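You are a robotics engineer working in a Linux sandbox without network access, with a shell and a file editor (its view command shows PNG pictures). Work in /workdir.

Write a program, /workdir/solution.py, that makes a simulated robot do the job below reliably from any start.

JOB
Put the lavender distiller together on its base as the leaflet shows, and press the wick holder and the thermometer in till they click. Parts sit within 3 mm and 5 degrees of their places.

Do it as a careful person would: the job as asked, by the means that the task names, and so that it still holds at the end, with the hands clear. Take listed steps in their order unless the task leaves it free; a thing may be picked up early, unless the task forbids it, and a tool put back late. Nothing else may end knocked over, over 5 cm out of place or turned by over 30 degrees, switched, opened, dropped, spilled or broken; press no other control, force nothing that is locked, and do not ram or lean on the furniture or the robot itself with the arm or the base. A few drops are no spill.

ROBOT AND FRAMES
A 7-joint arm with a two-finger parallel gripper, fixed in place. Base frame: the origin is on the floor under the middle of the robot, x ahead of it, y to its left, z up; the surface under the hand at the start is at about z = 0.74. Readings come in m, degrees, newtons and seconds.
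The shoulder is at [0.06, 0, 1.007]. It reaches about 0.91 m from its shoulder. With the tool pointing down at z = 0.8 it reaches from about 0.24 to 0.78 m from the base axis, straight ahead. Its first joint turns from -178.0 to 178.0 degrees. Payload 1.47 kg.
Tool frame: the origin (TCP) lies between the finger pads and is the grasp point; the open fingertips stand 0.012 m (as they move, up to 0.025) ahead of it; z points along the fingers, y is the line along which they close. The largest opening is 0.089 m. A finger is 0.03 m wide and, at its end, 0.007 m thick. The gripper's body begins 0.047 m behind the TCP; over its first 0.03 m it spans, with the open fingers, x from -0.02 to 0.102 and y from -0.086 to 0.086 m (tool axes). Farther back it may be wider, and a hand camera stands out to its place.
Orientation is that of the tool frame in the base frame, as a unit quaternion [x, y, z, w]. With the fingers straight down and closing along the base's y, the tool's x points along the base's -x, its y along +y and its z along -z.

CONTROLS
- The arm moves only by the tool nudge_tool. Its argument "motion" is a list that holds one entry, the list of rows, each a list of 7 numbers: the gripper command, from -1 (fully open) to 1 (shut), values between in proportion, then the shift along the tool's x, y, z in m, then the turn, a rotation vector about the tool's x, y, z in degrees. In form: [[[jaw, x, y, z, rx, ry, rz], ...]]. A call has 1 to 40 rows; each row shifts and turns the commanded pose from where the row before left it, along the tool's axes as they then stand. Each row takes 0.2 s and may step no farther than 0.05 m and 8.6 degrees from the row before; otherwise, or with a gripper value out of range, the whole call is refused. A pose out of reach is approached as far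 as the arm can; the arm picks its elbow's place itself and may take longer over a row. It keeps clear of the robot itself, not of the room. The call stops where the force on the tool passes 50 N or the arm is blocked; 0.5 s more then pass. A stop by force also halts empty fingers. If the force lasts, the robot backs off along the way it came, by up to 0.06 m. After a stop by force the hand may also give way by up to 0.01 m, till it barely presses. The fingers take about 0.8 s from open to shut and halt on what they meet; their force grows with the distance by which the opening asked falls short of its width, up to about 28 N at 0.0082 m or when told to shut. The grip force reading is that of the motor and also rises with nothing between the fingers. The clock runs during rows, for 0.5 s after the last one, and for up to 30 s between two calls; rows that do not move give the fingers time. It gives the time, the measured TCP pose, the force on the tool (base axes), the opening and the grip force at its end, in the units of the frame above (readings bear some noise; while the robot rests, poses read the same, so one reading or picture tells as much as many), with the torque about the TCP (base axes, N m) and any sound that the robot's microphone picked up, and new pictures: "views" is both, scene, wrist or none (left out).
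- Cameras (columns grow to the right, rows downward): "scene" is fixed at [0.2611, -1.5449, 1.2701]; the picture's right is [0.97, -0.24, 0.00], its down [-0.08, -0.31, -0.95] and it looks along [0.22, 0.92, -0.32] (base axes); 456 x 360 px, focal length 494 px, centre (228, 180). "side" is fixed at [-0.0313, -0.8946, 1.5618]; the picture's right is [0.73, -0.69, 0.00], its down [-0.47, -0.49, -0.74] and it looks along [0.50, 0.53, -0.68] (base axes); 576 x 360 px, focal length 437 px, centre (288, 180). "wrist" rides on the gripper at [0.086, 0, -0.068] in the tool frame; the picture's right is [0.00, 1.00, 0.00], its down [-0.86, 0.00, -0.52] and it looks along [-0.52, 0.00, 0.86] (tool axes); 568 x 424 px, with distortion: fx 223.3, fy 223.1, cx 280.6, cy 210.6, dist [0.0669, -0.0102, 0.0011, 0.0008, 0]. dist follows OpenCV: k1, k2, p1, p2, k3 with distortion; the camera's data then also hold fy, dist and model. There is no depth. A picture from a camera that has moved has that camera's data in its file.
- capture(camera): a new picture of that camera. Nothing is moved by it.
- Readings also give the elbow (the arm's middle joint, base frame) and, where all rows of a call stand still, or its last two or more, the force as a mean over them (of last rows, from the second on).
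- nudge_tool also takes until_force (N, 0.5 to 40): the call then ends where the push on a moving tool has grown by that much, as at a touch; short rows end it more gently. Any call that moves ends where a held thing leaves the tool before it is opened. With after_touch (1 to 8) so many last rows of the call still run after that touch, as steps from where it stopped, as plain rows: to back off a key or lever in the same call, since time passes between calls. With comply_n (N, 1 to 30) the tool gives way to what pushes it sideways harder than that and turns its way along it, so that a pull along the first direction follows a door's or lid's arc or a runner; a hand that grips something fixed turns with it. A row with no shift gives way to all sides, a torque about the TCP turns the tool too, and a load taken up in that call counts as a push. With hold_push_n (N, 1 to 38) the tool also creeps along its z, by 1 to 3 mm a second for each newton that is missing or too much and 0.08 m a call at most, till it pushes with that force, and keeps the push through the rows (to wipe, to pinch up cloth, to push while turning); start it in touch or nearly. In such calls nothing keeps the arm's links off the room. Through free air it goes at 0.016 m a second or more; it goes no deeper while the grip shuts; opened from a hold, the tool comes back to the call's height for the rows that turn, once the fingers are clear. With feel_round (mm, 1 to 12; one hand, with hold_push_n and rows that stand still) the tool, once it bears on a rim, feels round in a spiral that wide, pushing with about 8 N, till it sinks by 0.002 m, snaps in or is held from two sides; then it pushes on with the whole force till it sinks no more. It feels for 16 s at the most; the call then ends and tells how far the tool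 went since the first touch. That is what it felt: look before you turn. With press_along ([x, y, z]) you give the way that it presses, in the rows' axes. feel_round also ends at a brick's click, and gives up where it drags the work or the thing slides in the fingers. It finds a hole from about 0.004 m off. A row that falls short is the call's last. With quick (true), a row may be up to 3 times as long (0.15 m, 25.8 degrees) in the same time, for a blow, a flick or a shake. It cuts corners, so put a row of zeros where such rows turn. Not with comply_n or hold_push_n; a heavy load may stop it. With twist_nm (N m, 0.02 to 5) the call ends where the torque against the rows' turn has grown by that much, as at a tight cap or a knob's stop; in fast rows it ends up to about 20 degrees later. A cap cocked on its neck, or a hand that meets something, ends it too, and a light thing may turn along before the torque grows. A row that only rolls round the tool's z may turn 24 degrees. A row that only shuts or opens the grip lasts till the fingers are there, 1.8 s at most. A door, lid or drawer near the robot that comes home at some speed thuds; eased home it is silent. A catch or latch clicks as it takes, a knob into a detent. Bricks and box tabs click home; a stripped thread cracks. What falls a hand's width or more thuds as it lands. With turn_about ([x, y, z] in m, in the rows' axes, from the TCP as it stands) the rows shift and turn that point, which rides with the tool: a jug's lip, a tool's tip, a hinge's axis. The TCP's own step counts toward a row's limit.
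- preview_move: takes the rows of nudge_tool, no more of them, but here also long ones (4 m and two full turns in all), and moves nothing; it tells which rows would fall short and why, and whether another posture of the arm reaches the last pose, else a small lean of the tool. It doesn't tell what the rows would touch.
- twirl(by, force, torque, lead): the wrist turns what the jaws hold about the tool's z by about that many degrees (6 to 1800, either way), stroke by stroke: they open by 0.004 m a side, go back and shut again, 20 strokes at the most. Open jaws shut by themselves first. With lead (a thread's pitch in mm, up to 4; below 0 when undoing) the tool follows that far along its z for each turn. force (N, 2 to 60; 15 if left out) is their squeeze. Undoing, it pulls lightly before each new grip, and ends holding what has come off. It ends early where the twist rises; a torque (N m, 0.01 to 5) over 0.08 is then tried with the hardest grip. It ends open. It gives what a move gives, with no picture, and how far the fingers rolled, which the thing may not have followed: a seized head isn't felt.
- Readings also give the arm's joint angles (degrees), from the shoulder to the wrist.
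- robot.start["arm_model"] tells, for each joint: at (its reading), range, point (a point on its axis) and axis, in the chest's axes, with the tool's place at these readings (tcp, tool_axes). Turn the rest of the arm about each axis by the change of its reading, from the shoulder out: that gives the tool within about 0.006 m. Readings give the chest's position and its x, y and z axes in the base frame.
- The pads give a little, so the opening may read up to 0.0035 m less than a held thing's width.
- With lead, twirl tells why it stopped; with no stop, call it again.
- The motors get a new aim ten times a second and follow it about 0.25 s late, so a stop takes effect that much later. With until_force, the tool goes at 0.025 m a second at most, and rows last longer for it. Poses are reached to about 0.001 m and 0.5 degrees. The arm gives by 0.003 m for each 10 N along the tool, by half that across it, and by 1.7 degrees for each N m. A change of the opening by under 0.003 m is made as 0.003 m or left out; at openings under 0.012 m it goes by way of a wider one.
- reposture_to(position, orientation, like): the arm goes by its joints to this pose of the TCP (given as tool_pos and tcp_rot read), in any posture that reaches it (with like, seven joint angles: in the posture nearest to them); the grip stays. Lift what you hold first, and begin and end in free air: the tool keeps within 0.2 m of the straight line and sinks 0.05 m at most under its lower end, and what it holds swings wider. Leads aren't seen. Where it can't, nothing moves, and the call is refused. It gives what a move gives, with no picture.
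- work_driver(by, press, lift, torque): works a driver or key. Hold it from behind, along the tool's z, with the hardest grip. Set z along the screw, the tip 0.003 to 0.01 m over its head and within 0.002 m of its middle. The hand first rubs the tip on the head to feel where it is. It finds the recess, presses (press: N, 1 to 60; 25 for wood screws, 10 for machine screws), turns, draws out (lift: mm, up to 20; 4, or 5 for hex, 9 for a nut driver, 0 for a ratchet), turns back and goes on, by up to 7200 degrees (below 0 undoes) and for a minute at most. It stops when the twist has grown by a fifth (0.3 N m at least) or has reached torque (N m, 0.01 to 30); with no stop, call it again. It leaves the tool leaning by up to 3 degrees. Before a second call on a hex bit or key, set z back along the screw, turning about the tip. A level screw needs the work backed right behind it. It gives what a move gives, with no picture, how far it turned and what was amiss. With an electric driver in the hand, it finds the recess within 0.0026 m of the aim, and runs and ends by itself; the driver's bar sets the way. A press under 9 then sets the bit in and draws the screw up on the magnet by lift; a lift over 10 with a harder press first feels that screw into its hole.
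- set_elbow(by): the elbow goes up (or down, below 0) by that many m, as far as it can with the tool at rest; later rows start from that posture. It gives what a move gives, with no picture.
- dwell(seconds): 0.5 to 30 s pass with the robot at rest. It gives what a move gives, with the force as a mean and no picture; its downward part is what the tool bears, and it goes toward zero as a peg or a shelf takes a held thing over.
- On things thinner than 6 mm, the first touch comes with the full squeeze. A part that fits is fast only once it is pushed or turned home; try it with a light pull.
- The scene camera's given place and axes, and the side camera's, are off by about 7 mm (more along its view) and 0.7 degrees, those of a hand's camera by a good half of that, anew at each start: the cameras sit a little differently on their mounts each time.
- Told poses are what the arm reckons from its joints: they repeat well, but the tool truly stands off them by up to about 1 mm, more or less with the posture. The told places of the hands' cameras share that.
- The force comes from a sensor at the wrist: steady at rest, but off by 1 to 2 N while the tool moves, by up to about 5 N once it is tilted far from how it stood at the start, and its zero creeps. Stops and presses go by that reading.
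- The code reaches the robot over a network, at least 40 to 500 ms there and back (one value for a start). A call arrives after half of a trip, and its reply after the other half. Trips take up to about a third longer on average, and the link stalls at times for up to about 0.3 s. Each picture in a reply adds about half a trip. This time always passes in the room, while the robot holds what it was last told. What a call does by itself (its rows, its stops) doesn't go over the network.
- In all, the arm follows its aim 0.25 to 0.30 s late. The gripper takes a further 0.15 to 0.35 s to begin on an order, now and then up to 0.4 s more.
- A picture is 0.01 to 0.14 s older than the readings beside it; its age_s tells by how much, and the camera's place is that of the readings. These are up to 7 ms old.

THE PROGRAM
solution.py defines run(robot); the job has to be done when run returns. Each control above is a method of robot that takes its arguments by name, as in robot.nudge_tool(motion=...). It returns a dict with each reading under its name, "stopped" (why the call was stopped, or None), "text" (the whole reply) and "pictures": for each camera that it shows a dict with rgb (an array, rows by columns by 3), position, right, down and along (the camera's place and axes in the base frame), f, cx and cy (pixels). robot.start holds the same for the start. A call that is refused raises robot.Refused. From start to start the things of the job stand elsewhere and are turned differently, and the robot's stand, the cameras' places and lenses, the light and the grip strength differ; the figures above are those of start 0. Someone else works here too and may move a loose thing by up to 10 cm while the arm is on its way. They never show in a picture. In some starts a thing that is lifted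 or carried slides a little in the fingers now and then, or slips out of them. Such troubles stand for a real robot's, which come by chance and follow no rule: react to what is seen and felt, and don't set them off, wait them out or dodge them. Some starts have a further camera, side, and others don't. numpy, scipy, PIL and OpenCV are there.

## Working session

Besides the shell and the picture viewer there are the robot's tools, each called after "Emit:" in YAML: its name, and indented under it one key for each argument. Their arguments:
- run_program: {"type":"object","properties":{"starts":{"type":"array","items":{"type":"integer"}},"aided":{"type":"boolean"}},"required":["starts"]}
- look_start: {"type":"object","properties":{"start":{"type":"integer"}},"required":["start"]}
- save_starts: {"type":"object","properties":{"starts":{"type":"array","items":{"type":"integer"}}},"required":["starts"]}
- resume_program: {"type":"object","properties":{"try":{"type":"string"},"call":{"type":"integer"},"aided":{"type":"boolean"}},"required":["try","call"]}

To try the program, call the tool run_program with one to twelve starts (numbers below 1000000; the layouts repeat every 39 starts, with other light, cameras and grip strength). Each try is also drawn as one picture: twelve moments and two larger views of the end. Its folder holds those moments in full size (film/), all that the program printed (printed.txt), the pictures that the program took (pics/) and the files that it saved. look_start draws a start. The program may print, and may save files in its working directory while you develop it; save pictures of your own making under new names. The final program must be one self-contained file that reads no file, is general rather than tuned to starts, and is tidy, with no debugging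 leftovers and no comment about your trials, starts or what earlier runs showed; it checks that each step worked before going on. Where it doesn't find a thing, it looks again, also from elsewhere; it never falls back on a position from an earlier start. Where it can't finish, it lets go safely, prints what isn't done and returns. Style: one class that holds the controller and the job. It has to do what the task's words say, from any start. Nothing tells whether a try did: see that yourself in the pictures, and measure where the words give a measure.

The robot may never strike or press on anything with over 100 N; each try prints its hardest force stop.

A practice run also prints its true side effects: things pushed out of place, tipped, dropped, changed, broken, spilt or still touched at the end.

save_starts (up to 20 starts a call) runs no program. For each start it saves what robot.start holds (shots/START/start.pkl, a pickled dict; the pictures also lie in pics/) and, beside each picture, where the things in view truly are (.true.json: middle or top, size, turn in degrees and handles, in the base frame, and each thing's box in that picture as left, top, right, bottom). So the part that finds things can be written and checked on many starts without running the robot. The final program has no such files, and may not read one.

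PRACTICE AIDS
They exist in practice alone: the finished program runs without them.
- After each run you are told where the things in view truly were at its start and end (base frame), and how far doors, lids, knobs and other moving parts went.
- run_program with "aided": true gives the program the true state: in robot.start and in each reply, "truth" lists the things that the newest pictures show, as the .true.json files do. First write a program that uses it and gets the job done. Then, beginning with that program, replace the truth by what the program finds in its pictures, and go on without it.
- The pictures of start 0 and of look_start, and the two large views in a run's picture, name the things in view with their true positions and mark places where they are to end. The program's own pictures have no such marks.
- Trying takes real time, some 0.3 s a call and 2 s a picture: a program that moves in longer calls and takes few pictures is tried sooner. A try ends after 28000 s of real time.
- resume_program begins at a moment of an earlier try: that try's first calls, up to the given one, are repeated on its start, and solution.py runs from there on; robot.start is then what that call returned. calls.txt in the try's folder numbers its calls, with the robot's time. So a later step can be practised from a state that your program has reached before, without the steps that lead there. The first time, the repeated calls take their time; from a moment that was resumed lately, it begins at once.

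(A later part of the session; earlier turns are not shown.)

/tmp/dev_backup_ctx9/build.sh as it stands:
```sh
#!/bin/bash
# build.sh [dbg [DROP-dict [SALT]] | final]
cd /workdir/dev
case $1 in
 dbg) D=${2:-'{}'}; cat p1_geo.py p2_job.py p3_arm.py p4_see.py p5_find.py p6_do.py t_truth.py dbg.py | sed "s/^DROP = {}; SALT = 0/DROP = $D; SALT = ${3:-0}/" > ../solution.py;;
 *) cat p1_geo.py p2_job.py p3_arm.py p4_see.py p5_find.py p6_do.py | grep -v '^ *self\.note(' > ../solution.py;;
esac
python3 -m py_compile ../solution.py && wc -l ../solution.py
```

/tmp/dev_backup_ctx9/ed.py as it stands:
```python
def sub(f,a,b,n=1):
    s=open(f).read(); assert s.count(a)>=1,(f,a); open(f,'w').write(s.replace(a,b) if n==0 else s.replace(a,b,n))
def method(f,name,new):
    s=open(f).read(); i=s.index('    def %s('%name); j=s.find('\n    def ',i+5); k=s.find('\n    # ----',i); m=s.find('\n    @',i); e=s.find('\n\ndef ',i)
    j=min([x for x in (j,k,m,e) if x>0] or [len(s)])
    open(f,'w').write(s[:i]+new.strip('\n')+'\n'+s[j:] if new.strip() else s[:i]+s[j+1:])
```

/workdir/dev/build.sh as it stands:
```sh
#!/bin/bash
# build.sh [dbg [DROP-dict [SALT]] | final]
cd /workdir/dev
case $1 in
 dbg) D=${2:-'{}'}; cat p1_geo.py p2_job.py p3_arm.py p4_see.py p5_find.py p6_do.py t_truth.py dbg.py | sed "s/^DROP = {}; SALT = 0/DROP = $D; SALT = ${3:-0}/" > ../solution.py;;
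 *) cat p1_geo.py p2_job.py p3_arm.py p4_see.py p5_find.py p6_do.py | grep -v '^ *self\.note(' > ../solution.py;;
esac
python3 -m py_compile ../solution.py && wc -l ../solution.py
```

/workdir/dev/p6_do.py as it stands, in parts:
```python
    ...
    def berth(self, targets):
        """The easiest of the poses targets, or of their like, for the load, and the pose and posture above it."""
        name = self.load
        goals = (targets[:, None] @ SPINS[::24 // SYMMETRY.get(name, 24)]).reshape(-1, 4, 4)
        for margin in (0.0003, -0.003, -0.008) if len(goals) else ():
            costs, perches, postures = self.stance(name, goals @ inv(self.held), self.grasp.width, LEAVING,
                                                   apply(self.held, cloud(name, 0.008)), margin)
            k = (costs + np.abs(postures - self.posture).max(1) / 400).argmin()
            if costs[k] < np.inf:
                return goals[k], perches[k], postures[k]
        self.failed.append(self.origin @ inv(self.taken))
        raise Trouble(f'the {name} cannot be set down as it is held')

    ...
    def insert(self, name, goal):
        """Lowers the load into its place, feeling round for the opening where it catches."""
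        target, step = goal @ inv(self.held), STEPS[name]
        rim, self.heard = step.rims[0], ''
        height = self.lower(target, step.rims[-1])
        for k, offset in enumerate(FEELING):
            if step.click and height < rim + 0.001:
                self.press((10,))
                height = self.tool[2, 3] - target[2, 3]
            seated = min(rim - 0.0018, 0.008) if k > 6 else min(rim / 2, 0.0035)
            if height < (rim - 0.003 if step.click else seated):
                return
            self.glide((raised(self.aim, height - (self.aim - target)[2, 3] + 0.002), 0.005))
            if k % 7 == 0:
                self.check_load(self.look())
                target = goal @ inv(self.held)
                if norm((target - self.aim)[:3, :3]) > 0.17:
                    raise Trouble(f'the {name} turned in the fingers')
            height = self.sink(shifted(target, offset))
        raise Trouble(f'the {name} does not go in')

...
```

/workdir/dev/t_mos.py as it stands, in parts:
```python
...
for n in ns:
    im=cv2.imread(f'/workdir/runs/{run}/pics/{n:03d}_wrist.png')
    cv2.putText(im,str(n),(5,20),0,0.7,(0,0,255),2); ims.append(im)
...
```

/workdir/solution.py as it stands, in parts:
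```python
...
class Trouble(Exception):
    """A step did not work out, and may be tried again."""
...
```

Emit:
run_program:
  starts: [323,315,326,341,7,21]
  aided: true

```text
start 323: the program ran to its end; ended at 158 s after 55 calls; force stops 0; side effects: none; picture: runs/034_start323/film.png
truly, at the start (base frame, m): distiller base middle [0.608, 0.331, 0.776], turned -57.0 degrees; spirit burner middle [0.37, 0.419, 0.754], turned -142.0 degrees; oil flask middle [0.508, 0.083, 0.768], turned -73.0 degrees; small funnel middle [0.608, 0.132, 0.755], turned -106.0 degrees; cooler stand middle [0.817, 0.191, 0.791], turned 129.0 degrees; copper pot middle [0.43, 0.524, 0.782], turned -47.0 degrees; sieve plate middle [0.232, 0.399, 0.75], turned -71.0 degrees; copper column middle [0.382, 0.151, 0.776], turned -113.0 degrees; lavender basket middle [0.276, 0.539, 0.768], turned 103.0 degrees; onion helmet middle [0.311, 0.322, 0.775], turned -17.0 degrees; cooling bucket middle [0.88, 0.066, 0.779], turned 120.0 degrees; copper worm middle [0.636, 0.06, 0.797], turned 48.0 degrees; bucket lid middle [0.834, -0.051, 0.751], turned -54.0 degrees; swan neck middle [0.714, -0.085, 0.8], turned -45.0 degrees; wick holder middle [0.696, 0.166, 0.749], turned 49.0 degrees; thermometer middle [0.544, 0.134, 0.776], turned -45.0 degrees
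truly, at the end (base frame, m): distiller base middle [0.608, 0.331, 0.776], turned -57.0 degrees; spirit burner middle [0.37, 0.419, 0.754], turned -142.0 degrees; oil flask middle [0.508, 0.083, 0.768], turned -73.0 degrees; small funnel middle [0.608, 0.132, 0.755], turned -106.0 degrees; cooler stand middle [0.817, 0.191, 0.791], turned 129.0 degrees; copper pot middle [0.43, 0.524, 0.782], turned -47.0 degrees; sieve plate middle [0.232, 0.399, 0.75], turned -71.0 degrees; copper column middle [0.382, 0.151, 0.776], turned -113.0 degrees; lavender basket middle [0.276, 0.539, 0.768], turned 103.0 degrees; onion helmet middle [0.311, 0.322, 0.775], turned -17.0 degrees; cooling bucket middle [0.88, 0.066, 0.779], turned 120.0 degrees; copper worm middle [0.636, 0.06, 0.797], turned 48.0 degrees; bucket lid middle [0.834, -0.051, 0.751], turned -54.0 degrees; swan neck middle [0.714, -0.085, 0.8], turned -45.0 degrees; wick holder middle [0.696, 0.166, 0.749], turned 49.0 degrees; thermometer middle [0.544, 0.134, 0.776], turned -45.0 degrees
r 0.78 survey yaw error 0.1
views 5 [3, 20, 20, 34, 34]
[np.float64(0.2), np.float64(0.3), np.float64(0.3), np.float64(0.2), np.float64(0.3), np.float64(0.3)]
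[np.float64(0.2), np.float64(0.2), np.float64(0.2), np.float64(0.2), np.float64(0.2), np.float64(0.2)]
Not done: burner, flask, wick holder, funnel, pot, stand, sieve, bucket, column, worm, basket, lid, helmet, swan neck, thermometer
calls 55 pics 19 real 354 cpu 82 sim 158.1 eye [ 1.5 -0.3 -0.5] [0.2 0.1 0.2]

start 315: the program ran to its end; ended at 157 s after 52 calls; force stops 0; side effects: none; picture: runs/034_start315/film.png
truly, at the start (base frame, m): distiller base middle [0.481, 0.417, 0.776], turned 129.0 degrees; spirit burner middle [0.193, 0.568, 0.754], turned -48.0 degrees; oil flask middle [0.36, 0.34, 0.768], turned -108.0 degrees; small funnel middle [0.377, 0.144, 0.755], turned -140.0 degrees; cooler stand middle [0.773, 0.164, 0.791], turned 59.0 degrees; copper pot middle [0.358, 0.626, 0.782], turned -43.0 degrees; sieve plate middle [0.208, 0.472, 0.75], turned 152.0 degrees; copper column middle [0.289, 0.407, 0.776], turned -30.0 degrees; lavender basket middle [0.202, 0.693, 0.768], turned -45.0 degrees; onion helmet middle [0.115, 0.73, 0.775], turned -62.0 degrees; cooling bucket middle [0.571, 0.127, 0.779], turned 173.0 degrees; copper worm middle [0.453, 0.077, 0.797], turned -93.0 degrees; bucket lid middle [0.68, 0.027, 0.751], turned -156.0 degrees; swan neck middle [0.573, -0.014, 0.8], turned -45.0 degrees; wick holder middle [0.288, 0.223, 0.749], turned -160.0 degrees; thermometer middle [0.403, 0.205, 0.776], turned -45.0 degrees
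truly, at the end (base frame, m): distiller base middle [0.481, 0.417, 0.776], turned 129.0 degrees; spirit burner middle [0.193, 0.568, 0.754], turned -48.0 degrees; oil flask middle [0.36, 0.34, 0.768], turned -108.0 degrees; small funnel middle [0.377, 0.144, 0.755], turned -140.0 degrees; cooler stand middle [0.773, 0.164, 0.791], turned 59.0 degrees; copper pot middle [0.358, 0.626, 0.782], turned -43.0 degrees; sieve plate middle [0.208, 0.472, 0.75], turned 152.0 degrees; copper column middle [0.289, 0.407, 0.776], turned -30.0 degrees; lavender basket middle [0.202, 0.693, 0.768], turned -45.0 degrees; onion helmet middle [0.115, 0.73, 0.775], turned -62.0 degrees; cooling bucket middle [0.571, 0.127, 0.779], turned 173.0 degrees; copper worm middle [0.453, 0.077, 0.797], turned -93.0 degrees; bucket lid middle [0.68, 0.027, 0.751], turned -156.0 degrees; swan neck middle [0.573, -0.014, 0.8], turned -45.0 degrees; wick holder middle [0.288, 0.223, 0.749], turned -160.0 degrees; thermometer middle [0.403, 0.205, 0.776], turned -45.0 degrees
r 0.73 survey yaw error -0.1
views 5 [2, 13, 13, 34, 34]
[np.float64(-0.4), np.float64(-0.4), np.float64(-0.4), np.float64(-0.4), np.float64(-0.4), np.float64(-0.4)]
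[np.float64(-0.3), np.float64(-0.3), np.float64(-0.3), np.float64(-0.3), np.float64(-0.3), np.float64(-0.3)]
Not done: burner, flask, wick holder, funnel, pot, stand, sieve, bucket, column, worm, basket, lid, helmet, swan neck, thermometer
calls 52 pics 19 real 278 cpu 85 sim 157.1 eye [-0.7  0.6 11.9] [-0.2  0.  -0. ]

start 326: the program ran to its end; ended at 147 s after 55 calls; force stops 0; side effects: none; picture: runs/034_start326/film.png
truly, at the start (base frame, m): distiller base middle [0.516, -0.131, 0.776], turned -83.0 degrees; spirit burner middle [0.376, 0.108, 0.754], turned -177.0 degrees; oil flask middle [0.305, -0.017, 0.768], turned -56.0 degrees; small funnel middle [0.655, -0.19, 0.755], turned 51.0 degrees; cooler stand middle [0.636, -0.413, 0.791], turned -118.0 degrees; copper pot middle [0.602, 0.162, 0.782], turned 27.0 degrees; sieve plate middle [0.298, 0.23, 0.75], turned -166.0 degrees; copper column middle [0.468, 0.088, 0.776], turned -171.0 degrees; lavender basket middle [0.407, 0.265, 0.768], turned -104.0 degrees; onion helmet middle [0.511, 0.328, 0.775], turned -150.0 degrees; cooling bucket middle [0.334, -0.302, 0.779], turned -47.0 degrees; copper worm middle [0.308, -0.124, 0.797], turned -12.0 degrees; bucket lid middle [0.469, -0.359, 0.751], turned 15.0 degrees; swan neck middle [0.345, -0.465, 0.8], turned -90.0 degrees; wick holder middle [0.432, 0.148, 0.749], turned 34.0 degrees; thermometer middle [0.38, -0.19, 0.776], turned -90.0 degrees
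truly, at the end (base frame, m): distiller base middle [0.516, -0.131, 0.776], turned -83.0 degrees; spirit burner middle [0.376, 0.108, 0.754], turned -177.0 degrees; oil flask middle [0.305, -0.017, 0.768], turned -56.0 degrees; small funnel middle [0.655, -0.19, 0.755], turned 51.0 degrees; cooler stand middle [0.636, -0.413, 0.791], turned -118.0 degrees; copper pot middle [0.602, 0.162, 0.782], turned 27.0 degrees; sieve plate middle [0.298, 0.23, 0.75], turned -166.0 degrees; copper column middle [0.468, 0.088, 0.776], turned -171.0 degrees; lavender basket middle [0.407, 0.265, 0.768], turned -104.0 degrees; onion helmet middle [0.511, 0.328, 0.775], turned -150.0 degrees; cooling bucket middle [0.334, -0.302, 0.779], turned -47.0 degrees; copper worm middle [0.308, -0.124, 0.797], turned -12.0 degrees; bucket lid middle [0.469, -0.359, 0.751], turned 15.0 degrees; swan neck middle [0.345, -0.465, 0.8], turned -90.0 degrees; wick holder middle [0.432, 0.148, 0.749], turned 34.0 degrees; thermometer middle [0.38, -0.19, 0.776], turned -90.0 degrees
r 0.71 survey yaw error 0.3
views 5 [2, 12, 13, 34, 34]
[np.float64(0.5), np.float64(0.5), np.float64(0.5), np.float64(0.4), np.float64(0.5), np.float64(0.5)]
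[np.float64(0.5), np.float64(0.6), np.float64(0.5), np.float64(0.5), np.float64(0.5), np.float64(0.5)]
Not done: burner, flask, wick holder, funnel, pot, stand, sieve, bucket, column, worm, basket, lid, helmet, swan neck, thermometer
calls 55 pics 20 real 273 cpu 78 sim 147.4 eye [ 3.4  0.7 -1.7] [ 0.3 -0.2  0.2]

start 341: the program ran to its end; ended at 144 s after 46 calls; force stops 0; side effects: none; picture: runs/034_start341/film.png
truly, at the start (base frame, m): distiller base middle [0.479, 0.467, 0.776], turned 44.0 degrees; spirit burner middle [0.468, 0.264, 0.754], turned -42.0 degrees; oil flask middle [0.729, 0.139, 0.768], turned -7.0 degrees; small funnel middle [0.245, 0.287, 0.755], turned 141.0 degrees; cooler stand middle [0.562, 0.18, 0.791], turned 40.0 degrees; copper pot middle [0.388, 0.666, 0.782], turned -87.0 degrees; sieve plate middle [0.17, 0.429, 0.75], turned 109.0 degrees; copper column middle [0.335, 0.515, 0.776], turned -52.0 degrees; lavender basket middle [0.109, 0.529, 0.768], turned -41.0 degrees; onion helmet middle [0.174, 0.699, 0.775], turned 122.0 degrees; cooling bucket middle [0.611, 0.063, 0.779], turned -45.0 degrees; copper worm middle [0.399, 0.209, 0.798], turned -45.0 degrees; bucket lid middle [0.848, 0.005, 0.751], turned 122.0 degrees; swan neck middle [0.608, -0.049, 0.8], turned -45.0 degrees; wick holder middle [0.262, 0.347, 0.749], turned -76.0 degrees; thermometer middle [0.438, 0.17, 0.776], turned -45.0 degrees
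truly, at the end (base frame, m): distiller base middle [0.479, 0.467, 0.776], turned 44.0 degrees; spirit burner middle [0.468, 0.264, 0.754], turned -42.0 degrees; oil flask middle [0.729, 0.139, 0.768], turned -7.0 degrees; small funnel middle [0.245, 0.287, 0.755], turned 141.0 degrees; cooler stand middle [0.562, 0.18, 0.791], turned 40.0 degrees; copper pot middle [0.388, 0.666, 0.782], turned -87.0 degrees; sieve plate middle [0.17, 0.429, 0.75], turned 109.0 degrees; copper column middle [0.335, 0.515, 0.776], turned -52.0 degrees; lavender basket middle [0.109, 0.529, 0.768], turned -41.0 degrees; onion helmet middle [0.174, 0.699, 0.775], turned 122.0 degrees; cooling bucket middle [0.611, 0.063, 0.779], turned -45.0 degrees; copper worm middle [0.399, 0.209, 0.798], turned -45.0 degrees; bucket lid middle [0.848, 0.005, 0.751], turned 122.0 degrees; swan neck middle [0.608, -0.049, 0.8], turned -45.0 degrees; wick holder middle [0.262, 0.347, 0.749], turned -76.0 degrees; thermometer middle [0.438, 0.17, 0.776], turned -45.0 degrees
r 0.53 survey yaw error -0.1
views 5 [2, 28, 28, 40, 41]
[np.float64(-0.1), np.float64(-0.1), np.float64(-0.1), np.float64(-0.1), np.float64(-0.1), np.float64(-0.1)]
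[np.float64(-0.1), np.float64(-0.1), np.float64(-0.1), np.float64(-0.1), np.float64(-0.1), np.float64(-0.1)]
Not done: burner, flask, wick holder, funnel, pot, stand, sieve, bucket, column, worm, basket, lid, helmet, swan neck, thermometer
calls 46 pics 19 real 357 cpu 89 sim 144.1 eye [-1.6  3.5  8.8] [0.1 0.1 0.2]

start 7: the program ran to its end; ended at 146 s after 51 calls; force stops 0; side effects: none; picture: runs/034_start7/film.png
truly, at the start (base frame, m): distiller base middle [0.563, 0.526, 0.776], turned 40.0 degrees; spirit burner middle [0.174, 0.432, 0.754], turned -135.0 degrees; oil flask middle [0.786, 0.173, 0.768], turned 126.0 degrees; small funnel middle [0.341, 0.424, 0.755], turned 144.0 degrees; cooler stand middle [0.659, 0.318, 0.791], turned 118.0 degrees; copper pot middle [0.266, 0.5, 0.782], turned -33.0 degrees; sieve plate middle [0.356, 0.232, 0.75], turned -123.0 degrees; copper column middle [0.158, 0.609, 0.776], turned 29.0 degrees; lavender basket middle [0.271, 0.346, 0.768], turned 124.0 degrees; onion helmet middle [0.321, 0.651, 0.775], turned -114.0 degrees; cooling bucket middle [0.618, 0.168, 0.779], turned -30.0 degrees; copper worm middle [0.45, 0.13, 0.797], turned -153.0 degrees; bucket lid middle [0.782, 0.031, 0.751], turned 112.0 degrees; swan neck middle [0.644, -0.014, 0.8], turned -45.0 degrees; wick holder middle [0.484, 0.347, 0.749], turned -162.0 degrees; thermometer middle [0.474, 0.205, 0.776], turned -45.0 degrees
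truly, at the end (base frame, m): distiller base middle [0.563, 0.526, 0.776], turned 40.0 degrees; spirit burner middle [0.174, 0.432, 0.754], turned -135.0 degrees; oil flask middle [0.786, 0.173, 0.768], turned 126.0 degrees; small funnel middle [0.341, 0.424, 0.755], turned 144.0 degrees; cooler stand middle [0.659, 0.318, 0.791], turned 118.0 degrees; copper pot middle [0.266, 0.5, 0.782], turned -33.0 degrees; sieve plate middle [0.356, 0.232, 0.75], turned -123.0 degrees; copper column middle [0.158, 0.609, 0.776], turned 29.0 degrees; lavender basket middle [0.271, 0.346, 0.768], turned 124.0 degrees; onion helmet middle [0.321, 0.651, 0.775], turned -114.0 degrees; cooling bucket middle [0.618, 0.168, 0.779], turned -30.0 degrees; copper worm middle [0.45, 0.13, 0.797], turned -153.0 degrees; bucket lid middle [0.782, 0.031, 0.751], turned 112.0 degrees; swan neck middle [0.644, -0.014, 0.8], turned -45.0 degrees; wick holder middle [0.484, 0.347, 0.749], turned -162.0 degrees; thermometer middle [0.474, 0.205, 0.776], turned -45.0 degrees
r 0.68 survey yaw error 0.1
views 5 [2, 28, 28, 34, 34]
[np.float64(0.1), np.float64(0.1), np.float64(0.1), np.float64(0.1), np.float64(0.1), np.float64(0.1)]
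[np.float64(0.1), np.float64(0.1), np.float64(0.1), np.float64(0.1), np.float64(0.1), np.float64(0.1)]
Not done: burner, flask, wick holder, funnel, pot, stand, sieve, bucket, column, worm, basket, lid, helmet, swan neck, thermometer
calls 51 pics 19 real 348 cpu 91 sim 146.3 eye [-1.7  1.8  0.5] [ 0.  -0.2  0.6]

start 21: the program ran to its end; ended at 152 s after 55 calls; force stops 0; side effects: none; picture: runs/034_start21/film.png
truly, at the start (base frame, m): distiller base middle [0.559, 0.369, 0.776], turned -144.0 degrees; spirit burner middle [0.255, 0.266, 0.754], turned -19.0 degrees; oil flask middle [0.881, -0.059, 0.768], turned 57.0 degrees; small funnel middle [0.597, 0.124, 0.755], turned -65.0 degrees; cooler stand middle [0.658, 0.207, 0.791], turned -36.0 degrees; copper pot middle [0.449, 0.578, 0.782], turned -63.0 degrees; sieve plate middle [0.208, 0.382, 0.75], turned -70.0 degrees; copper column middle [0.333, 0.362, 0.776], turned 123.0 degrees; lavender basket middle [0.347, 0.465, 0.768], turned 12.0 degrees; onion helmet middle [0.312, 0.662, 0.775], turned -179.0 degrees; cooling bucket middle [0.698, 0.001, 0.779], turned 55.0 degrees; copper worm middle [0.387, 0.128, 0.797], turned -31.0 degrees; bucket lid middle [0.832, 0.056, 0.751], turned -41.0 degrees; swan neck middle [0.644, -0.085, 0.8], turned -45.0 degrees; wick holder middle [0.432, 0.05, 0.749], turned -124.0 degrees; thermometer middle [0.474, 0.134, 0.776], turned -45.0 degrees
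truly, at the end (base frame, m): distiller base middle [0.559, 0.369, 0.776], turned -144.0 degrees; spirit burner middle [0.255, 0.266, 0.754], turned -19.0 degrees; oil flask middle [0.881, -0.059, 0.768], turned 57.0 degrees; small funnel middle [0.597, 0.124, 0.755], turned -65.0 degrees; cooler stand middle [0.658, 0.207, 0.791], turned -36.0 degrees; copper pot middle [0.449, 0.578, 0.782], turned -63.0 degrees; sieve plate middle [0.208, 0.382, 0.75], turned -70.0 degrees; copper column middle [0.333, 0.362, 0.776], turned 123.0 degrees; lavender basket middle [0.347, 0.465, 0.768], turned 12.0 degrees; onion helmet middle [0.312, 0.662, 0.775], turned -179.0 degrees; cooling bucket middle [0.698, 0.001, 0.779], turned 55.0 degrees; copper worm middle [0.387, 0.128, 0.797], turned -31.0 degrees; bucket lid middle [0.832, 0.056, 0.751], turned -41.0 degrees; swan neck middle [0.644, -0.085, 0.8], turned -45.0 degrees; wick holder middle [0.432, 0.05, 0.749], turned -124.0 degrees; thermometer middle [0.474, 0.134, 0.776], turned -45.0 degrees
r 0.63 survey yaw error -0.2
views 5 [2, 28, 28, 34, 34]
[np.float64(-0.3), np.float64(-0.3), np.float64(-0.3), np.float64(-0.3), np.float64(-0.3), np.float64(-0.3)]
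[np.float64(-0.3), np.float64(-0.3), np.float64(-0.3), np.float64(-0.3), np.float64(-0.3), np.float64(-0.3)]
Not done: burner, flask, wick holder, funnel, pot, stand, sieve, bucket, column, worm, basket, lid, helmet, swan neck, thermometer
calls 55 pics 19 real 356 cpu 92 sim 151.8 eye [ 3.7  3.4 -0.7] [ 0.  -0.3  0.7]
```

```bash
cd /workdir/dev; cat > /tmp/e.py <<'EOF'
exec(open('ed.py').read())
sub('p6_do.py',"        raise Trouble(f'the {name} does not go in')","        self.failed.append(self.origin @ inv(self.taken))\n        raise Trouble(f'the {name} does not go in')")
EOF
python3 /tmp/e.py; ./build.sh final; python3 t_lint.py; awk 'length>120' ../solution.py; diff final_v2.py ../solution.py; cp ../solution.py final_v3.py
```

```text
1915 ../solution.py
unused run
1393c1393,1394
<         starts = [T @ turn('z', a) for a in (-30, -15, 15, 30) if name == 'stand' and abs(T[2, 2]) < 0.9]
---
>         rolls = range(8, 120, 8) if abs(T[2, 2]) > 0.9 else (-30, -15, 15, 30)
>         starts = [T @ turn('z', a) for a in rolls if name == 'stand']
1641a1643
>         self.failed.append(self.origin @ inv(self.taken))
1770c1772
<         """Looks at a part from three sides, to learn how it rests."""
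---
>         """Looks at a part from three sides, to learn how it rests. The stand's legs show only from low down."""
1772c1774,1778
<         if not self.identify(name, self.circle(apply(self.at[name], middle(name)), 0.2)):
---
>         point = apply(self.at[name], middle(name))
>         views = self.circle(point, 0.2)
>         for bearings in ((-30, -60, 0, -100), (30, 60, 10, 100)) if name == 'stand' else ():
>             views += self.views_of(point, product([0.22], bearings, (-18, 62)), 1)
>         if not self.identify(name, views):
```

Emit:
run_program:
  starts: [342,351,352,358,363,372,373,386,389,403]
  aided: false

```text
start 342: the program ran to its end; ended at 903 s after 387 calls; force stops 0; side effects: none; picture: runs/035_start342/film.png
truly, at the start (base frame, m): distiller base middle [0.621, -0.04, 0.776], turned -1.0 degrees; spirit burner middle [0.412, 0.041, 0.754], turned -166.0 degrees; oil flask middle [0.314, -0.185, 0.768], turned -88.0 degrees; small funnel middle [0.335, -0.033, 0.755], turned 112.0 degrees; cooler stand middle [0.611, -0.232, 0.791], turned 28.0 degrees; copper pot middle [0.717, 0.162, 0.782], turned 73.0 degrees; sieve plate middle [0.364, 0.348, 0.75], turned -44.0 degrees; copper column middle [0.551, 0.26, 0.776], turned -175.0 degrees; lavender basket middle [0.457, 0.308, 0.768], turned -6.0 degrees; onion helmet middle [0.35, 0.127, 0.775], turned 91.0 degrees; cooling bucket middle [0.448, -0.373, 0.779], turned 9.0 degrees; copper worm middle [0.475, -0.204, 0.797], turned -107.0 degrees; bucket lid middle [0.489, -0.548, 0.751], turned -75.0 degrees; swan neck middle [0.345, -0.465, 0.8], turned -90.0 degrees; wick holder middle [0.506, 0.098, 0.749], turned -76.0 degrees; thermometer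 middle [0.38, -0.19, 0.776], turned -90.0 degrees
truly, at the end (base frame, m): distiller base middle [0.621, -0.04, 0.776], turned -1.0 degrees; spirit burner middle [0.546, -0.039, 0.77], turned -166.0 degrees; oil flask middle [0.696, -0.042, 0.784], turned -60.0 degrees; small funnel middle [0.696, -0.042, 0.815], turned 102.0 degrees; cooler stand middle [0.695, -0.041, 0.807], turned 119.0 degrees; copper pot middle [0.545, -0.038, 0.848], turned 57.0 degrees; sieve plate middle [0.546, -0.038, 0.889], turned -45.0 degrees; copper column middle [0.546, -0.039, 0.918], turned 154.0 degrees; lavender basket middle [0.545, -0.039, 0.934], turned 8.0 degrees; onion helmet middle [0.545, -0.039, 0.98], turned 62.0 degrees; cooling bucket middle [0.695, -0.041, 0.891], turned 69.0 degrees; copper worm middle [0.696, -0.041, 0.896], turned -76.0 degrees; bucket lid middle [0.695, -0.041, 0.935], turned -31.0 degrees; swan neck middle [0.62, -0.041, 0.994], turned -1.0 degrees; wick holder middle [0.546, -0.039, 0.789], turned -75.0 degrees; thermometer middle [0.645, -0.041, 1.046], turned -61.0 degrees
The distiller is assembled.

start 351: the program ran to its end; ended at 899 s after 434 calls; force stops 0; side effects: none; picture: runs/035_start351/film.png
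truly, at the start (base frame, m): distiller base middle [0.602, -0.109, 0.776], turned -17.0 degrees; spirit burner middle [0.337, 0.248, 0.754], turned -68.0 degrees; oil flask middle [0.331, -0.34, 0.768], turned -69.0 degrees; small funnel middle [0.327, 0.143, 0.755], turned -128.0 degrees; cooler stand middle [0.624, -0.362, 0.791], turned 16.0 degrees; copper pot middle [0.644, 0.1, 0.782], turned -69.0 degrees; sieve plate middle [0.424, 0.272, 0.75], turned -175.0 degrees; copper column middle [0.433, 0.061, 0.776], turned -59.0 degrees; lavender basket middle [0.333, 0.022, 0.768], turned 11.0 degrees; onion helmet middle [0.501, 0.168, 0.775], turned 94.0 degrees; cooling bucket middle [0.546, -0.495, 0.779], turned 172.0 degrees; copper worm middle [0.285, -0.116, 0.797], turned 123.0 degrees; bucket lid middle [0.505, -0.664, 0.751], turned -134.0 degrees; swan neck middle [0.345, -0.515, 0.8], turned -90.0 degrees; wick holder middle [0.471, -0.332, 0.749], turned 73.0 degrees; thermometer middle [0.38, -0.24, 0.776], turned -90.0 degrees
truly, at the end (base frame, m): distiller base middle [0.602, -0.109, 0.776], turned -17.0 degrees; spirit burner middle [0.53, -0.087, 0.77], turned -129.0 degrees; oil flask middle [0.673, -0.13, 0.784], turned -40.0 degrees; small funnel middle [0.673, -0.13, 0.815], turned -174.0 degrees; cooler stand middle [0.673, -0.13, 0.807], turned -16.0 degrees; copper pot middle [0.53, -0.087, 0.848], turned -100.0 degrees; sieve plate middle [0.531, -0.087, 0.889], turned 139.0 degrees; copper column middle [0.53, -0.088, 0.918], turned -91.0 degrees; lavender basket middle [0.531, -0.088, 0.934], turned -6.0 degrees; onion helmet middle [0.53, -0.088, 0.98], turned 62.0 degrees; cooling bucket middle [0.674, -0.131, 0.891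], turned 170.0 degrees; copper worm middle [0.674, -0.131, 0.896], turned 153.0 degrees; bucket lid middle [0.673, -0.131, 0.935], turned -76.0 degrees; swan neck middle [0.602, -0.109, 0.994], turned -16.0 degrees; wick holder middle [0.53, -0.087, 0.789], turned 25.0 degrees; thermometer middle [0.626, -0.116, 1.046], turned -76.0 degrees
The distiller is assembled.

start 352: the program ran to its end; ended at 968 s after 449 calls; force stops 0; side effects: none; picture: runs/035_start352/film.png
truly, at the start (base frame, m): distiller base middle [0.501, 0.48, 0.776], turned 44.0 degrees; spirit burner middle [0.255, 0.488, 0.754], turned -60.0 degrees; oil flask middle [0.453, 0.123, 0.768], turned 54.0 degrees; small funnel middle [0.543, 0.161, 0.755], turned 167.0 degrees; cooler stand middle [0.768, 0.234, 0.791], turned -76.0 degrees; copper pot middle [0.37, 0.621, 0.782], turned -130.0 degrees; sieve plate middle [0.24, 0.766, 0.75], turned -85.0 degrees; copper column middle [0.291, 0.241, 0.776], turned -147.0 degrees; lavender basket middle [0.2, 0.349, 0.768], turned 20.0 degrees; onion helmet middle [0.148, 0.536, 0.775], turned -73.0 degrees; cooling bucket middle [0.602, 0.267, 0.779], turned -130.0 degrees; copper worm middle [0.354, 0.392, 0.766], turned 136.0 degrees; bucket lid middle [0.653, 0.079, 0.751], turned -41.0 degrees; swan neck middle [0.573, -0.014, 0.8], turned -45.0 degrees; wick holder middle [0.329, 0.457, 0.749], turned 148.0 degrees; thermometer middle [0.403, 0.205, 0.776], turned -45.0 degrees
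truly, at the end (base frame, m): distiller base middle [0.501, 0.48, 0.776], turned 44.0 degrees; spirit burner middle [0.447, 0.427, 0.77], turned -61.0 degrees; oil flask middle [0.554, 0.533, 0.784], turned 83.0 degrees; small funnel middle [0.554, 0.533, 0.815], turned -170.0 degrees; cooler stand middle [0.554, 0.533, 0.807], turned -75.0 degrees; copper pot middle [0.447, 0.427, 0.848], turned -146.0 degrees; sieve plate middle [0.447, 0.428, 0.889], turned -116.0 degrees; copper column middle [0.447, 0.427, 0.918], turned -147.0 degrees; lavender basket middle [0.447, 0.427, 0.934], turned -26.0 degrees; onion helmet middle [0.447, 0.427, 0.98], turned -113.0 degrees; cooling bucket middle [0.554, 0.532, 0.891], turned -71.0 degrees; copper worm middle [0.553, 0.532, 0.896], turned 168.0 degrees; bucket lid middle [0.554, 0.532, 0.935], turned -11.0 degrees; swan neck middle [0.5, 0.479, 0.994], turned 45.0 degrees; wick holder middle [0.447, 0.427, 0.789], turned 108.0 degrees; thermometer middle [0.518, 0.496, 1.046], turned -46.0 degrees
the wick holder stands otherwise than it seemed
The distiller is assembled.

start 358: the program ran to its end; ended at 981 s after 430 calls; force stops 0; side effects: none; picture: runs/035_start358/film.png
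truly, at the start (base frame, m): distiller base middle [0.563, 0.526, 0.776], turned 40.0 degrees; spirit burner middle [0.174, 0.432, 0.754], turned -135.0 degrees; oil flask middle [0.786, 0.173, 0.768], turned 126.0 degrees; small funnel middle [0.341, 0.424, 0.755], turned 144.0 degrees; cooler stand middle [0.659, 0.318, 0.791], turned 118.0 degrees; copper pot middle [0.266, 0.5, 0.782], turned -33.0 degrees; sieve plate middle [0.356, 0.232, 0.75], turned -123.0 degrees; copper column middle [0.158, 0.609, 0.776], turned 29.0 degrees; lavender basket middle [0.271, 0.346, 0.768], turned 124.0 degrees; onion helmet middle [0.321, 0.651, 0.775], turned -114.0 degrees; cooling bucket middle [0.618, 0.168, 0.779], turned -30.0 degrees; copper worm middle [0.45, 0.13, 0.797], turned -153.0 degrees; bucket lid middle [0.782, 0.031, 0.751], turned 112.0 degrees; swan neck middle [0.644, -0.014, 0.8], turned -45.0 degrees; wick holder middle [0.484, 0.347, 0.749], turned -162.0 degrees; thermometer middle [0.474, 0.205, 0.776], turned -45.0 degrees
truly, at the end (base frame, m): distiller base middle [0.563, 0.526, 0.776], turned 40.0 degrees; spirit burner middle [0.506, 0.478, 0.77], turned -162.0 degrees; oil flask middle [0.62, 0.575, 0.784], turned 152.0 degrees; small funnel middle [0.62, 0.575, 0.815], turned 95.0 degrees; cooler stand middle [0.62, 0.575, 0.807], turned 160.0 degrees; copper pot middle [0.506, 0.477, 0.848], turned -53.0 degrees; sieve plate middle [0.505, 0.478, 0.889], turned -22.0 degrees; copper column middle [0.506, 0.478, 0.918], turned -6.0 degrees; lavender basket middle [0.506, 0.478, 0.934], turned 104.0 degrees; onion helmet middle [0.506, 0.478, 0.98], turned -142.0 degrees; cooling bucket middle [0.62, 0.575, 0.891], turned 71.0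 degrees; copper worm middle [0.62, 0.575, 0.896], turned 55.0 degrees; bucket lid middle [0.621, 0.575, 0.935], turned 138.0 degrees; swan neck middle [0.563, 0.526, 0.994], turned 40.0 degrees; wick holder middle [0.506, 0.478, 0.789], turned -8.0 degrees; thermometer middle [0.582, 0.542, 1.046], turned -110.0 degrees
the helmet moved
The distiller is assembled.

start 363: the program ran to its end; ended at 876 s after 392 calls; force stops 0; side effects: none; picture: runs/035_start363/film.png
truly, at the start (base frame, m): distiller base middle [0.566, 0.459, 0.776], turned 45.0 degrees; spirit burner middle [0.326, 0.4, 0.754], turned 128.0 degrees; oil flask middle [0.878, 0.142, 0.768], turned 7.0 degrees; small funnel middle [0.261, 0.314, 0.755], turned 8.0 degrees; cooler stand middle [0.72, 0.32, 0.791], turned 114.0 degrees; copper pot middle [0.405, 0.598, 0.782], turned -56.0 degrees; sieve plate middle [0.282, 0.531, 0.75], turned -3.0 degrees; copper column middle [0.374, 0.457, 0.776], turned 121.0 degrees; lavender basket middle [0.163, 0.568, 0.768], turned 123.0 degrees; onion helmet middle [0.343, 0.736, 0.775], turned 174.0 degrees; cooling bucket middle [0.613, 0.165, 0.779], turned -125.0 degrees; copper worm middle [0.477, 0.128, 0.797], turned -26.0 degrees; bucket lid middle [0.745, 0.056, 0.751], turned 116.0 degrees; swan neck middle [0.644, -0.014, 0.8], turned -45.0 degrees; wick holder middle [0.252, 0.463, 0.749], turned 22.0 degrees; thermometer middle [0.474, 0.205, 0.776], turned -45.0 degrees
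truly, at the end (base frame, m): distiller base middle [0.566, 0.459, 0.776], turned 45.0 degrees; spirit burner middle [0.513, 0.406, 0.77], turned 143.0 degrees; oil flask middle [0.619, 0.512, 0.784], turned 36.0 degrees; small funnel middle [0.619, 0.512, 0.815], turned 23.0 degrees; cooler stand middle [0.619, 0.512, 0.807], turned 165.0 degrees; copper pot middle [0.514, 0.406, 0.848], turned -71.0 degrees; sieve plate middle [0.514, 0.406, 0.889], turned -18.0 degrees; copper column middle [0.514, 0.405, 0.918], turned 105.0 degrees; lavender basket middle [0.514, 0.405, 0.934], turned 108.0 degrees; onion helmet middle [0.514, 0.405, 0.98], turned 147.0 degrees; cooling bucket middle [0.619, 0.511, 0.891], turned -65.0 degrees; copper worm middle [0.619, 0.512, 0.896], turned 1.0 degrees; bucket lid middle [0.619, 0.512, 0.935], turned 161.0 degrees; swan neck middle [0.567, 0.459, 0.994], turned 45.0 degrees; thermometer middle [0.584, 0.476, 1.046], turned 0.0 degrees
The distiller is assembled.

start 372: the program ran to its end; ended at 871 s after 409 calls; force stops 0; side effects: none; picture: runs/035_start372/film.png
truly, at the start (base frame, m): distiller base middle [0.559, 0.369, 0.776], turned -144.0 degrees; spirit burner middle [0.255, 0.266, 0.754], turned -19.0 degrees; oil flask middle [0.881, -0.059, 0.768], turned 57.0 degrees; small funnel middle [0.597, 0.124, 0.755], turned -65.0 degrees; cooler stand middle [0.658, 0.207, 0.791], turned -36.0 degrees; copper pot middle [0.449, 0.578, 0.782], turned -63.0 degrees; sieve plate middle [0.208, 0.382, 0.75], turned -70.0 degrees; copper column middle [0.333, 0.362, 0.776], turned 123.0 degrees; lavender basket middle [0.347, 0.465, 0.768], turned 12.0 degrees; onion helmet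 middle [0.312, 0.662, 0.775], turned -179.0 degrees; cooling bucket middle [0.698, 0.001, 0.779], turned 55.0 degrees; copper worm middle [0.387, 0.128, 0.797], turned -31.0 degrees; bucket lid middle [0.832, 0.056, 0.751], turned -41.0 degrees; swan neck middle [0.644, -0.085, 0.8], turned -45.0 degrees; wick holder middle [0.432, 0.05, 0.749], turned -124.0 degrees; thermometer middle [0.474, 0.134, 0.776], turned -45.0 degrees
truly, at the end (base frame, m): distiller base middle [0.559, 0.369, 0.776], turned -144.0 degrees; spirit burner middle [0.621, 0.414, 0.77], turned -42.0 degrees; oil flask middle [0.499, 0.325, 0.784], turned 138.0 degrees; small funnel middle [0.499, 0.325, 0.815], turned 31.0 degrees; cooler stand middle [0.498, 0.325, 0.807], turned -24.0 degrees; copper pot middle [0.62, 0.413, 0.848], turned -87.0 degrees; sieve plate middle [0.62, 0.414, 0.889], turned -79.0 degrees; copper column middle [0.62, 0.413, 0.918], turned 99.0 degrees; lavender basket middle [0.62, 0.413, 0.934], turned 2.0 degrees; onion helmet middle [0.619, 0.413, 0.98], turned 142.0 degrees; cooling bucket middle [0.498, 0.325, 0.891], turned 76.0 degrees; copper worm middle [0.498, 0.325, 0.896], turned -10.0 degrees; bucket lid middle [0.498, 0.324, 0.935], turned -5.0 degrees; swan neck middle [0.558, 0.369, 0.994], turned -144.0 degrees; wick holder middle [0.621, 0.414, 0.789], turned -14.0 degrees; thermometer middle [0.538, 0.354, 1.046], turned -23.0 degrees
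The distiller is assembled.

start 373: the program ran to its end; ended at 968 s after 442 calls; force stops 0; side effects: none; picture: runs/035_start373/film.png
truly, at the start (base frame, m): distiller base middle [0.653, -0.122, 0.776], turned 2.0 degrees; spirit burner middle [0.325, -0.276, 0.754], turned 42.0 degrees; oil flask middle [0.381, -0.601, 0.768], turned -61.0 degrees; small funnel middle [0.388, 0.069, 0.755], turned -120.0 degrees; cooler stand middle [0.619, -0.309, 0.791], turned 113.0 degrees; copper pot middle [0.706, 0.053, 0.782], turned -70.0 degrees; sieve plate middle [0.338, 0.177, 0.75], turned -73.0 degrees; copper column middle [0.547, 0.248, 0.776], turned 91.0 degrees; lavender basket middle [0.527, 0.07, 0.768], turned -71.0 degrees; onion helmet middle [0.52, 0.371, 0.775], turned 125.0 degrees; cooling bucket middle [0.426, -0.266, 0.779], turned 17.0 degrees; copper worm middle [0.473, -0.063, 0.767], turned -82.0 degrees; bucket lid middle [0.505, -0.539, 0.751], turned 36.0 degrees; swan neck middle [0.345, -0.465, 0.8], turned -90.0 degrees; wick holder middle [0.332, 0.26, 0.749], turned -179.0 degrees; thermometer middle [0.38, -0.19, 0.776], turned -90.0 degrees
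truly, at the end (base frame, m): distiller base middle [0.653, -0.122, 0.776], turned 2.0 degrees; spirit burner middle [0.577, -0.124, 0.77], turned 38.0 degrees; oil flask middle [0.728, -0.12, 0.784], turned -15.0 degrees; small funnel middle [0.728, -0.12, 0.815], turned -178.0 degrees; cooler stand middle [0.727, -0.121, 0.807], turned 122.0 degrees; copper pot middle [0.578, -0.124, 0.848], turned -84.0 degrees; sieve plate middle [0.579, -0.124, 0.889], turned -102.0 degrees; copper column middle [0.578, -0.124, 0.918], turned 48.0 degrees; lavender basket middle [0.578, -0.124, 0.934], turned -129.0 degrees; onion helmet middle [0.578, -0.124, 0.98], turned 66.0 degrees; cooling bucket middle [0.727, -0.121, 0.891], turned 79.0 degrees; copper worm middle [0.728, -0.121, 0.896], turned -9.0 degrees; bucket lid middle [0.728, -0.12, 0.935], turned 82.0 degrees; swan neck middle [0.653, -0.122, 0.994], turned 1.0 degrees; wick holder middle [0.577, -0.124, 0.789], turned 43.0 degrees; thermometer middle [0.678, -0.121, 1.046], turned -74.0 degrees
The distiller is assembled.

start 386: the program ran to its end; ended at 1098 s after 485 calls; force stops 0; side effects: none; picture: runs/035_start386/film.png
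truly, at the start (base frame, m): distiller base middle [0.559, 0.276, 0.776], turned -45.0 degrees; spirit burner middle [0.445, 0.461, 0.754], turned -36.0 degrees; oil flask middle [0.374, 0.132, 0.768], turned -107.0 degrees; small funnel middle [0.569, 0.014, 0.755], turned -168.0 degrees; cooler stand middle [0.852, 0.071, 0.791], turned 40.0 degrees; copper pot middle [0.39, 0.559, 0.782], turned 123.0 degrees; sieve plate middle [0.21, 0.333, 0.75], turned 46.0 degrees; copper column middle [0.642, 0.38, 0.776], turned 20.0 degrees; lavender basket middle [0.293, 0.281, 0.768], turned 140.0 degrees; onion helmet middle [0.185, 0.466, 0.775], turned 12.0 degrees; cooling bucket middle [0.659, 0.066, 0.779], turned 55.0 degrees; copper worm middle [0.494, 0.243, 0.782], turned 115.0 degrees; bucket lid middle [0.78, -0.047, 0.751], turned -71.0 degrees; swan neck middle [0.679, -0.12, 0.8], turned -45.0 degrees; wick holder middle [0.359, 0.352, 0.749], turned -139.0 degrees; thermometer middle [0.509, 0.099, 0.776], turned -45.0 degrees
truly, at the end (base frame, m): distiller base middle [0.559, 0.276, 0.776], turned -45.0 degrees; spirit burner middle [0.505, 0.329, 0.77], turned -35.0 degrees; oil flask middle [0.611, 0.222, 0.784], turned -122.0 degrees; small funnel middle [0.612, 0.222, 0.815], turned -128.0 degrees; cooler stand middle [0.611, 0.223, 0.807], turned 75.0 degrees; copper pot middle [0.506, 0.328, 0.848], turned 93.0 degrees; sieve plate middle [0.506, 0.329, 0.889], turned 31.0 degrees; copper column middle [0.506, 0.328, 0.918], turned 19.0 degrees; lavender basket middle [0.506, 0.328, 0.934], turned 156.0 degrees; onion helmet middle [0.505, 0.328, 0.98], turned -37.0 degrees; cooling bucket middle [0.611, 0.223, 0.891], turned 70.0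 degrees; copper worm middle [0.611, 0.223, 0.896], turned -31.0 degrees; bucket lid middle [0.61, 0.222, 0.935], turned -43.0 degrees; swan neck middle [0.559, 0.275, 0.994], turned -45.0 degrees; thermometer middle [0.576, 0.258, 1.046], turned -29.0 degrees
the wick holder moved
The distiller is assembled.

start 389: the program ran to its end; ended at 1046 s after 448 calls; force stops 0; side effects: none; picture: runs/035_start389/film.png
truly, at the start (base frame, m): distiller base middle [0.494, 0.42, 0.776], turned -38.0 degrees; spirit burner middle [0.218, 0.407, 0.754], turned 143.0 degrees; oil flask middle [0.415, 0.132, 0.768], turned 162.0 degrees; small funnel middle [0.342, 0.326, 0.751], turned -56.0 degrees; cooler stand middle [0.715, 0.199, 0.791], turned -119.0 degrees; copper pot middle [0.286, 0.637, 0.782], turned 136.0 degrees; sieve plate middle [0.191, 0.317, 0.75], turned 11.0 degrees; copper column middle [0.12, 0.441, 0.776], turned -147.0 degrees; lavender basket middle [0.144, 0.598, 0.768], turned 28.0 degrees; onion helmet middle [0.191, 0.762, 0.775], turned -137.0 degrees; cooling bucket middle [0.534, 0.157, 0.779], turned -42.0 degrees; copper worm middle [0.261, 0.483, 0.797], turned 130.0 degrees; bucket lid middle [0.75, 0.043, 0.751], turned 147.0 degrees; swan neck middle [0.573, -0.014, 0.8], turned -45.0 degrees; wick holder middle [0.031, 0.508, 0.749], turned -94.0 degrees; thermometer middle [0.403, 0.205, 0.776], turned -45.0 degrees
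truly, at the end (base frame, m): distiller base middle [0.494, 0.421, 0.776], turned -38.0 degrees; spirit burner middle [0.434, 0.467, 0.77], turned 104.0 degrees; oil flask middle [0.553, 0.374, 0.784], turned -176.0 degrees; small funnel middle [0.553, 0.375, 0.815], turned -151.0 degrees; cooler stand middle [0.553, 0.375, 0.807], turned -158.0 degrees; copper pot middle [0.435, 0.466, 0.848], turned 113.0 degrees; sieve plate middle [0.435, 0.467, 0.889], turned 62.0 degrees; copper column middle [0.435, 0.466, 0.918], turned -170.0 degrees; lavender basket middle [0.435, 0.466, 0.934], turned 6.0 degrees; onion helmet middle [0.435, 0.465, 0.98], turned -159.0 degrees; cooling bucket middle [0.553, 0.375, 0.891], turned -20.0 degrees; copper worm middle [0.554, 0.375, 0.896], turned 119.0 degrees; bucket lid middle [0.554, 0.374, 0.935], turned -161.0 degrees; swan neck middle [0.494, 0.42, 0.994], turned -37.0 degrees; thermometer middle [0.514, 0.405, 1.046], turned -38.0 degrees
the fingers missed the basket
the basket is not where it seemed to be
The distiller is assembled.

start 403: the program ran to its end; ended at 917 s after 377 calls; force stops 0; side effects: none; picture: runs/035_start403/film.png
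truly, at the start (base frame, m): distiller base middle [0.584, -0.157, 0.776], turned 74.0 degrees; spirit burner middle [0.325, 0.067, 0.754], turned -47.0 degrees; oil flask middle [0.302, -0.282, 0.768], turned -8.0 degrees; small funnel middle [0.362, -0.312, 0.755], turned 106.0 degrees; cooler stand middle [0.617, -0.404, 0.791], turned -107.0 degrees; copper pot middle [0.604, 0.082, 0.782], turned -97.0 degrees; sieve plate middle [0.46, 0.06, 0.75], turned -137.0 degrees; copper column middle [0.353, 0.167, 0.776], turned -41.0 degrees; lavender basket middle [0.559, 0.2, 0.768], turned -163.0 degrees; onion helmet middle [0.651, 0.235, 0.775], turned -102.0 degrees; cooling bucket middle [0.451, -0.389, 0.779], turned -165.0 degrees; copper worm middle [0.336, -0.053, 0.797], turned -46.0 degrees; bucket lid middle [0.649, -0.562, 0.751], turned 123.0 degrees; swan neck middle [0.345, -0.515, 0.8], turned -90.0 degrees; wick holder middle [0.37, -0.388, 0.749], turned -46.0 degrees; thermometer middle [0.38, -0.24, 0.776], turned -90.0 degrees
truly, at the end (base frame, m): distiller base middle [0.584, -0.157, 0.776], turned 74.0 degrees; spirit burner middle [0.564, -0.229, 0.77], turned -111.0 degrees; oil flask middle [0.605, -0.084, 0.784], turned 21.0 degrees; small funnel middle [0.605, -0.085, 0.815], turned 105.0 degrees; cooler stand middle [0.605, -0.084, 0.807], turned -165.0 degrees; copper pot middle [0.564, -0.229, 0.848], turned -142.0 degrees; sieve plate middle [0.565, -0.229, 0.889], turned 148.0 degrees; copper column middle [0.564, -0.228, 0.918], turned -102.0 degrees; lavender basket middle [0.985, -0.072, 0.762], turned -56.0 degrees; onion helmet middle [0.651, 0.235, 0.775], turned -102.0 degrees; cooling bucket middle [0.605,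 -0.083, 0.891], turned -125.0 degrees; copper worm middle [0.605, -0.084, 0.896], turned -36.0 degrees; bucket lid middle [0.649, -0.562, 0.751], turned 123.0 degrees; swan neck middle [0.345, -0.515, 0.8], turned -90.0 degrees; wick holder middle [0.564, -0.229, 0.789], turned 11.0 degrees; thermometer middle [0.38, -0.24, 0.776], turned -90.0 degrees
the basket slipped out of the fingers
the basket is nowhere to be seen
Not done: basket, lid, helmet, swan neck, thermometer
```

```bash
cd /workdir/dev; sed -n 270,377p ../runs/035_start403/calls.txt | awk '{printf "%s:%s:%s  ", $1,$2,substr($4,1,3)}'; echo; ls ../runs/035_start403/pics | grep png | sort -n | tail -75 | tr '\n' ' ' | sed 's/_wrist.png//g'
```

```text
270:682.9:nud  271:685.8:nud  272:687.5:rep  273:689.1:rep  274:690.2:nud  275:696.0:nud  276:697.1:nud  277:701.6:nud  278:703.3:nud  279:706.4:nud  280:707.5:nud  281:710.0:rep  282:711.7:rep  283:713.0:rep  284:714.1:nud  285:718.5:nud  286:723.3:nud  287:724.8:nud  288:727.1:nud  289:728.2:nud  290:729.8:nud  291:732.3:nud  292:734.8:rep  293:736.1:rep  294:738.0:nud  295:743.9:nud  296:745.0:nud  297:748.6:nud  298:750.3:nud  299:753.4:nud  300:754.5:nud  301:756.3:rep  302:758.0:rep  303:760.2:nud  304:761.9:rep  305:763.0:nud  306:765.3:rep  307:767.0:rep  308:768.0:nud  309:771.0:rep  310:773.3:rep  311:774.5:rep  312:775.6:nud  313:779.6:rep  314:780.7:nud  315:783.7:rep  316:785.5:nud  317:788.6:rep  318:790.5:nud  319:793.5:rep  320:795.4:nud  321:797.8:rep  322:798.8:nud  323:801.8:rep  324:803.7:nud  325:806.7:rep  326:808.6:nud  327:810.8:rep  328:811.9:nud  329:818.0:rep  330:819.6:rep  331:820.7:nud  332:823.4:rep  333:824.5:nud  334:826.4:rep  335:827.9:rep  336:829.0:nud  337:831.3:rep  338:832.4:nud  339:834.4:rep  340:835.5:nud  341:837.4:rep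  342:838.9:rep  343:840.0:nud  344:843.5:rep  345:846.3:rep  346:847.4:nud  347:850.1:rep  348:852.3:rep  349:853.4:nud  350:855.6:rep  351:856.7:nud  352:859.0:rep  353:860.8:rep  354:861.9:nud  355:868.8:rep  356:871.4:rep  357:874.0:rep  358:875.9:nud  359:878.9:rep  360:880.0:nud  361:882.1:rep  362:883.1:nud  363:886.2:rep  364:888.0:nud  365:891.1:rep  366:893.0:nud  367:895.4:rep  368:896.4:nud  369:898.6:rep  370:899.7:nud  371:902.0:rep  372:903.0:nud  373:905.9:rep  374:908.6:rep  375:910.2:rep  376:911.3:nud  377:917.3:nud  
197 199 203 206 211 213 216 219 223 225 231 232 236 238 243 246 251 252 255 258 262 264 270 271 274 276 280 285 290 291 295 297 302 306 311 312 316 319 323 327 333 334 338 340 344 349 353 357 359 361 363 365 367 369 371 374 377 379 382 384 386 389 392 396 398 401 405 407 409 411 413 415 418 420 424 
```

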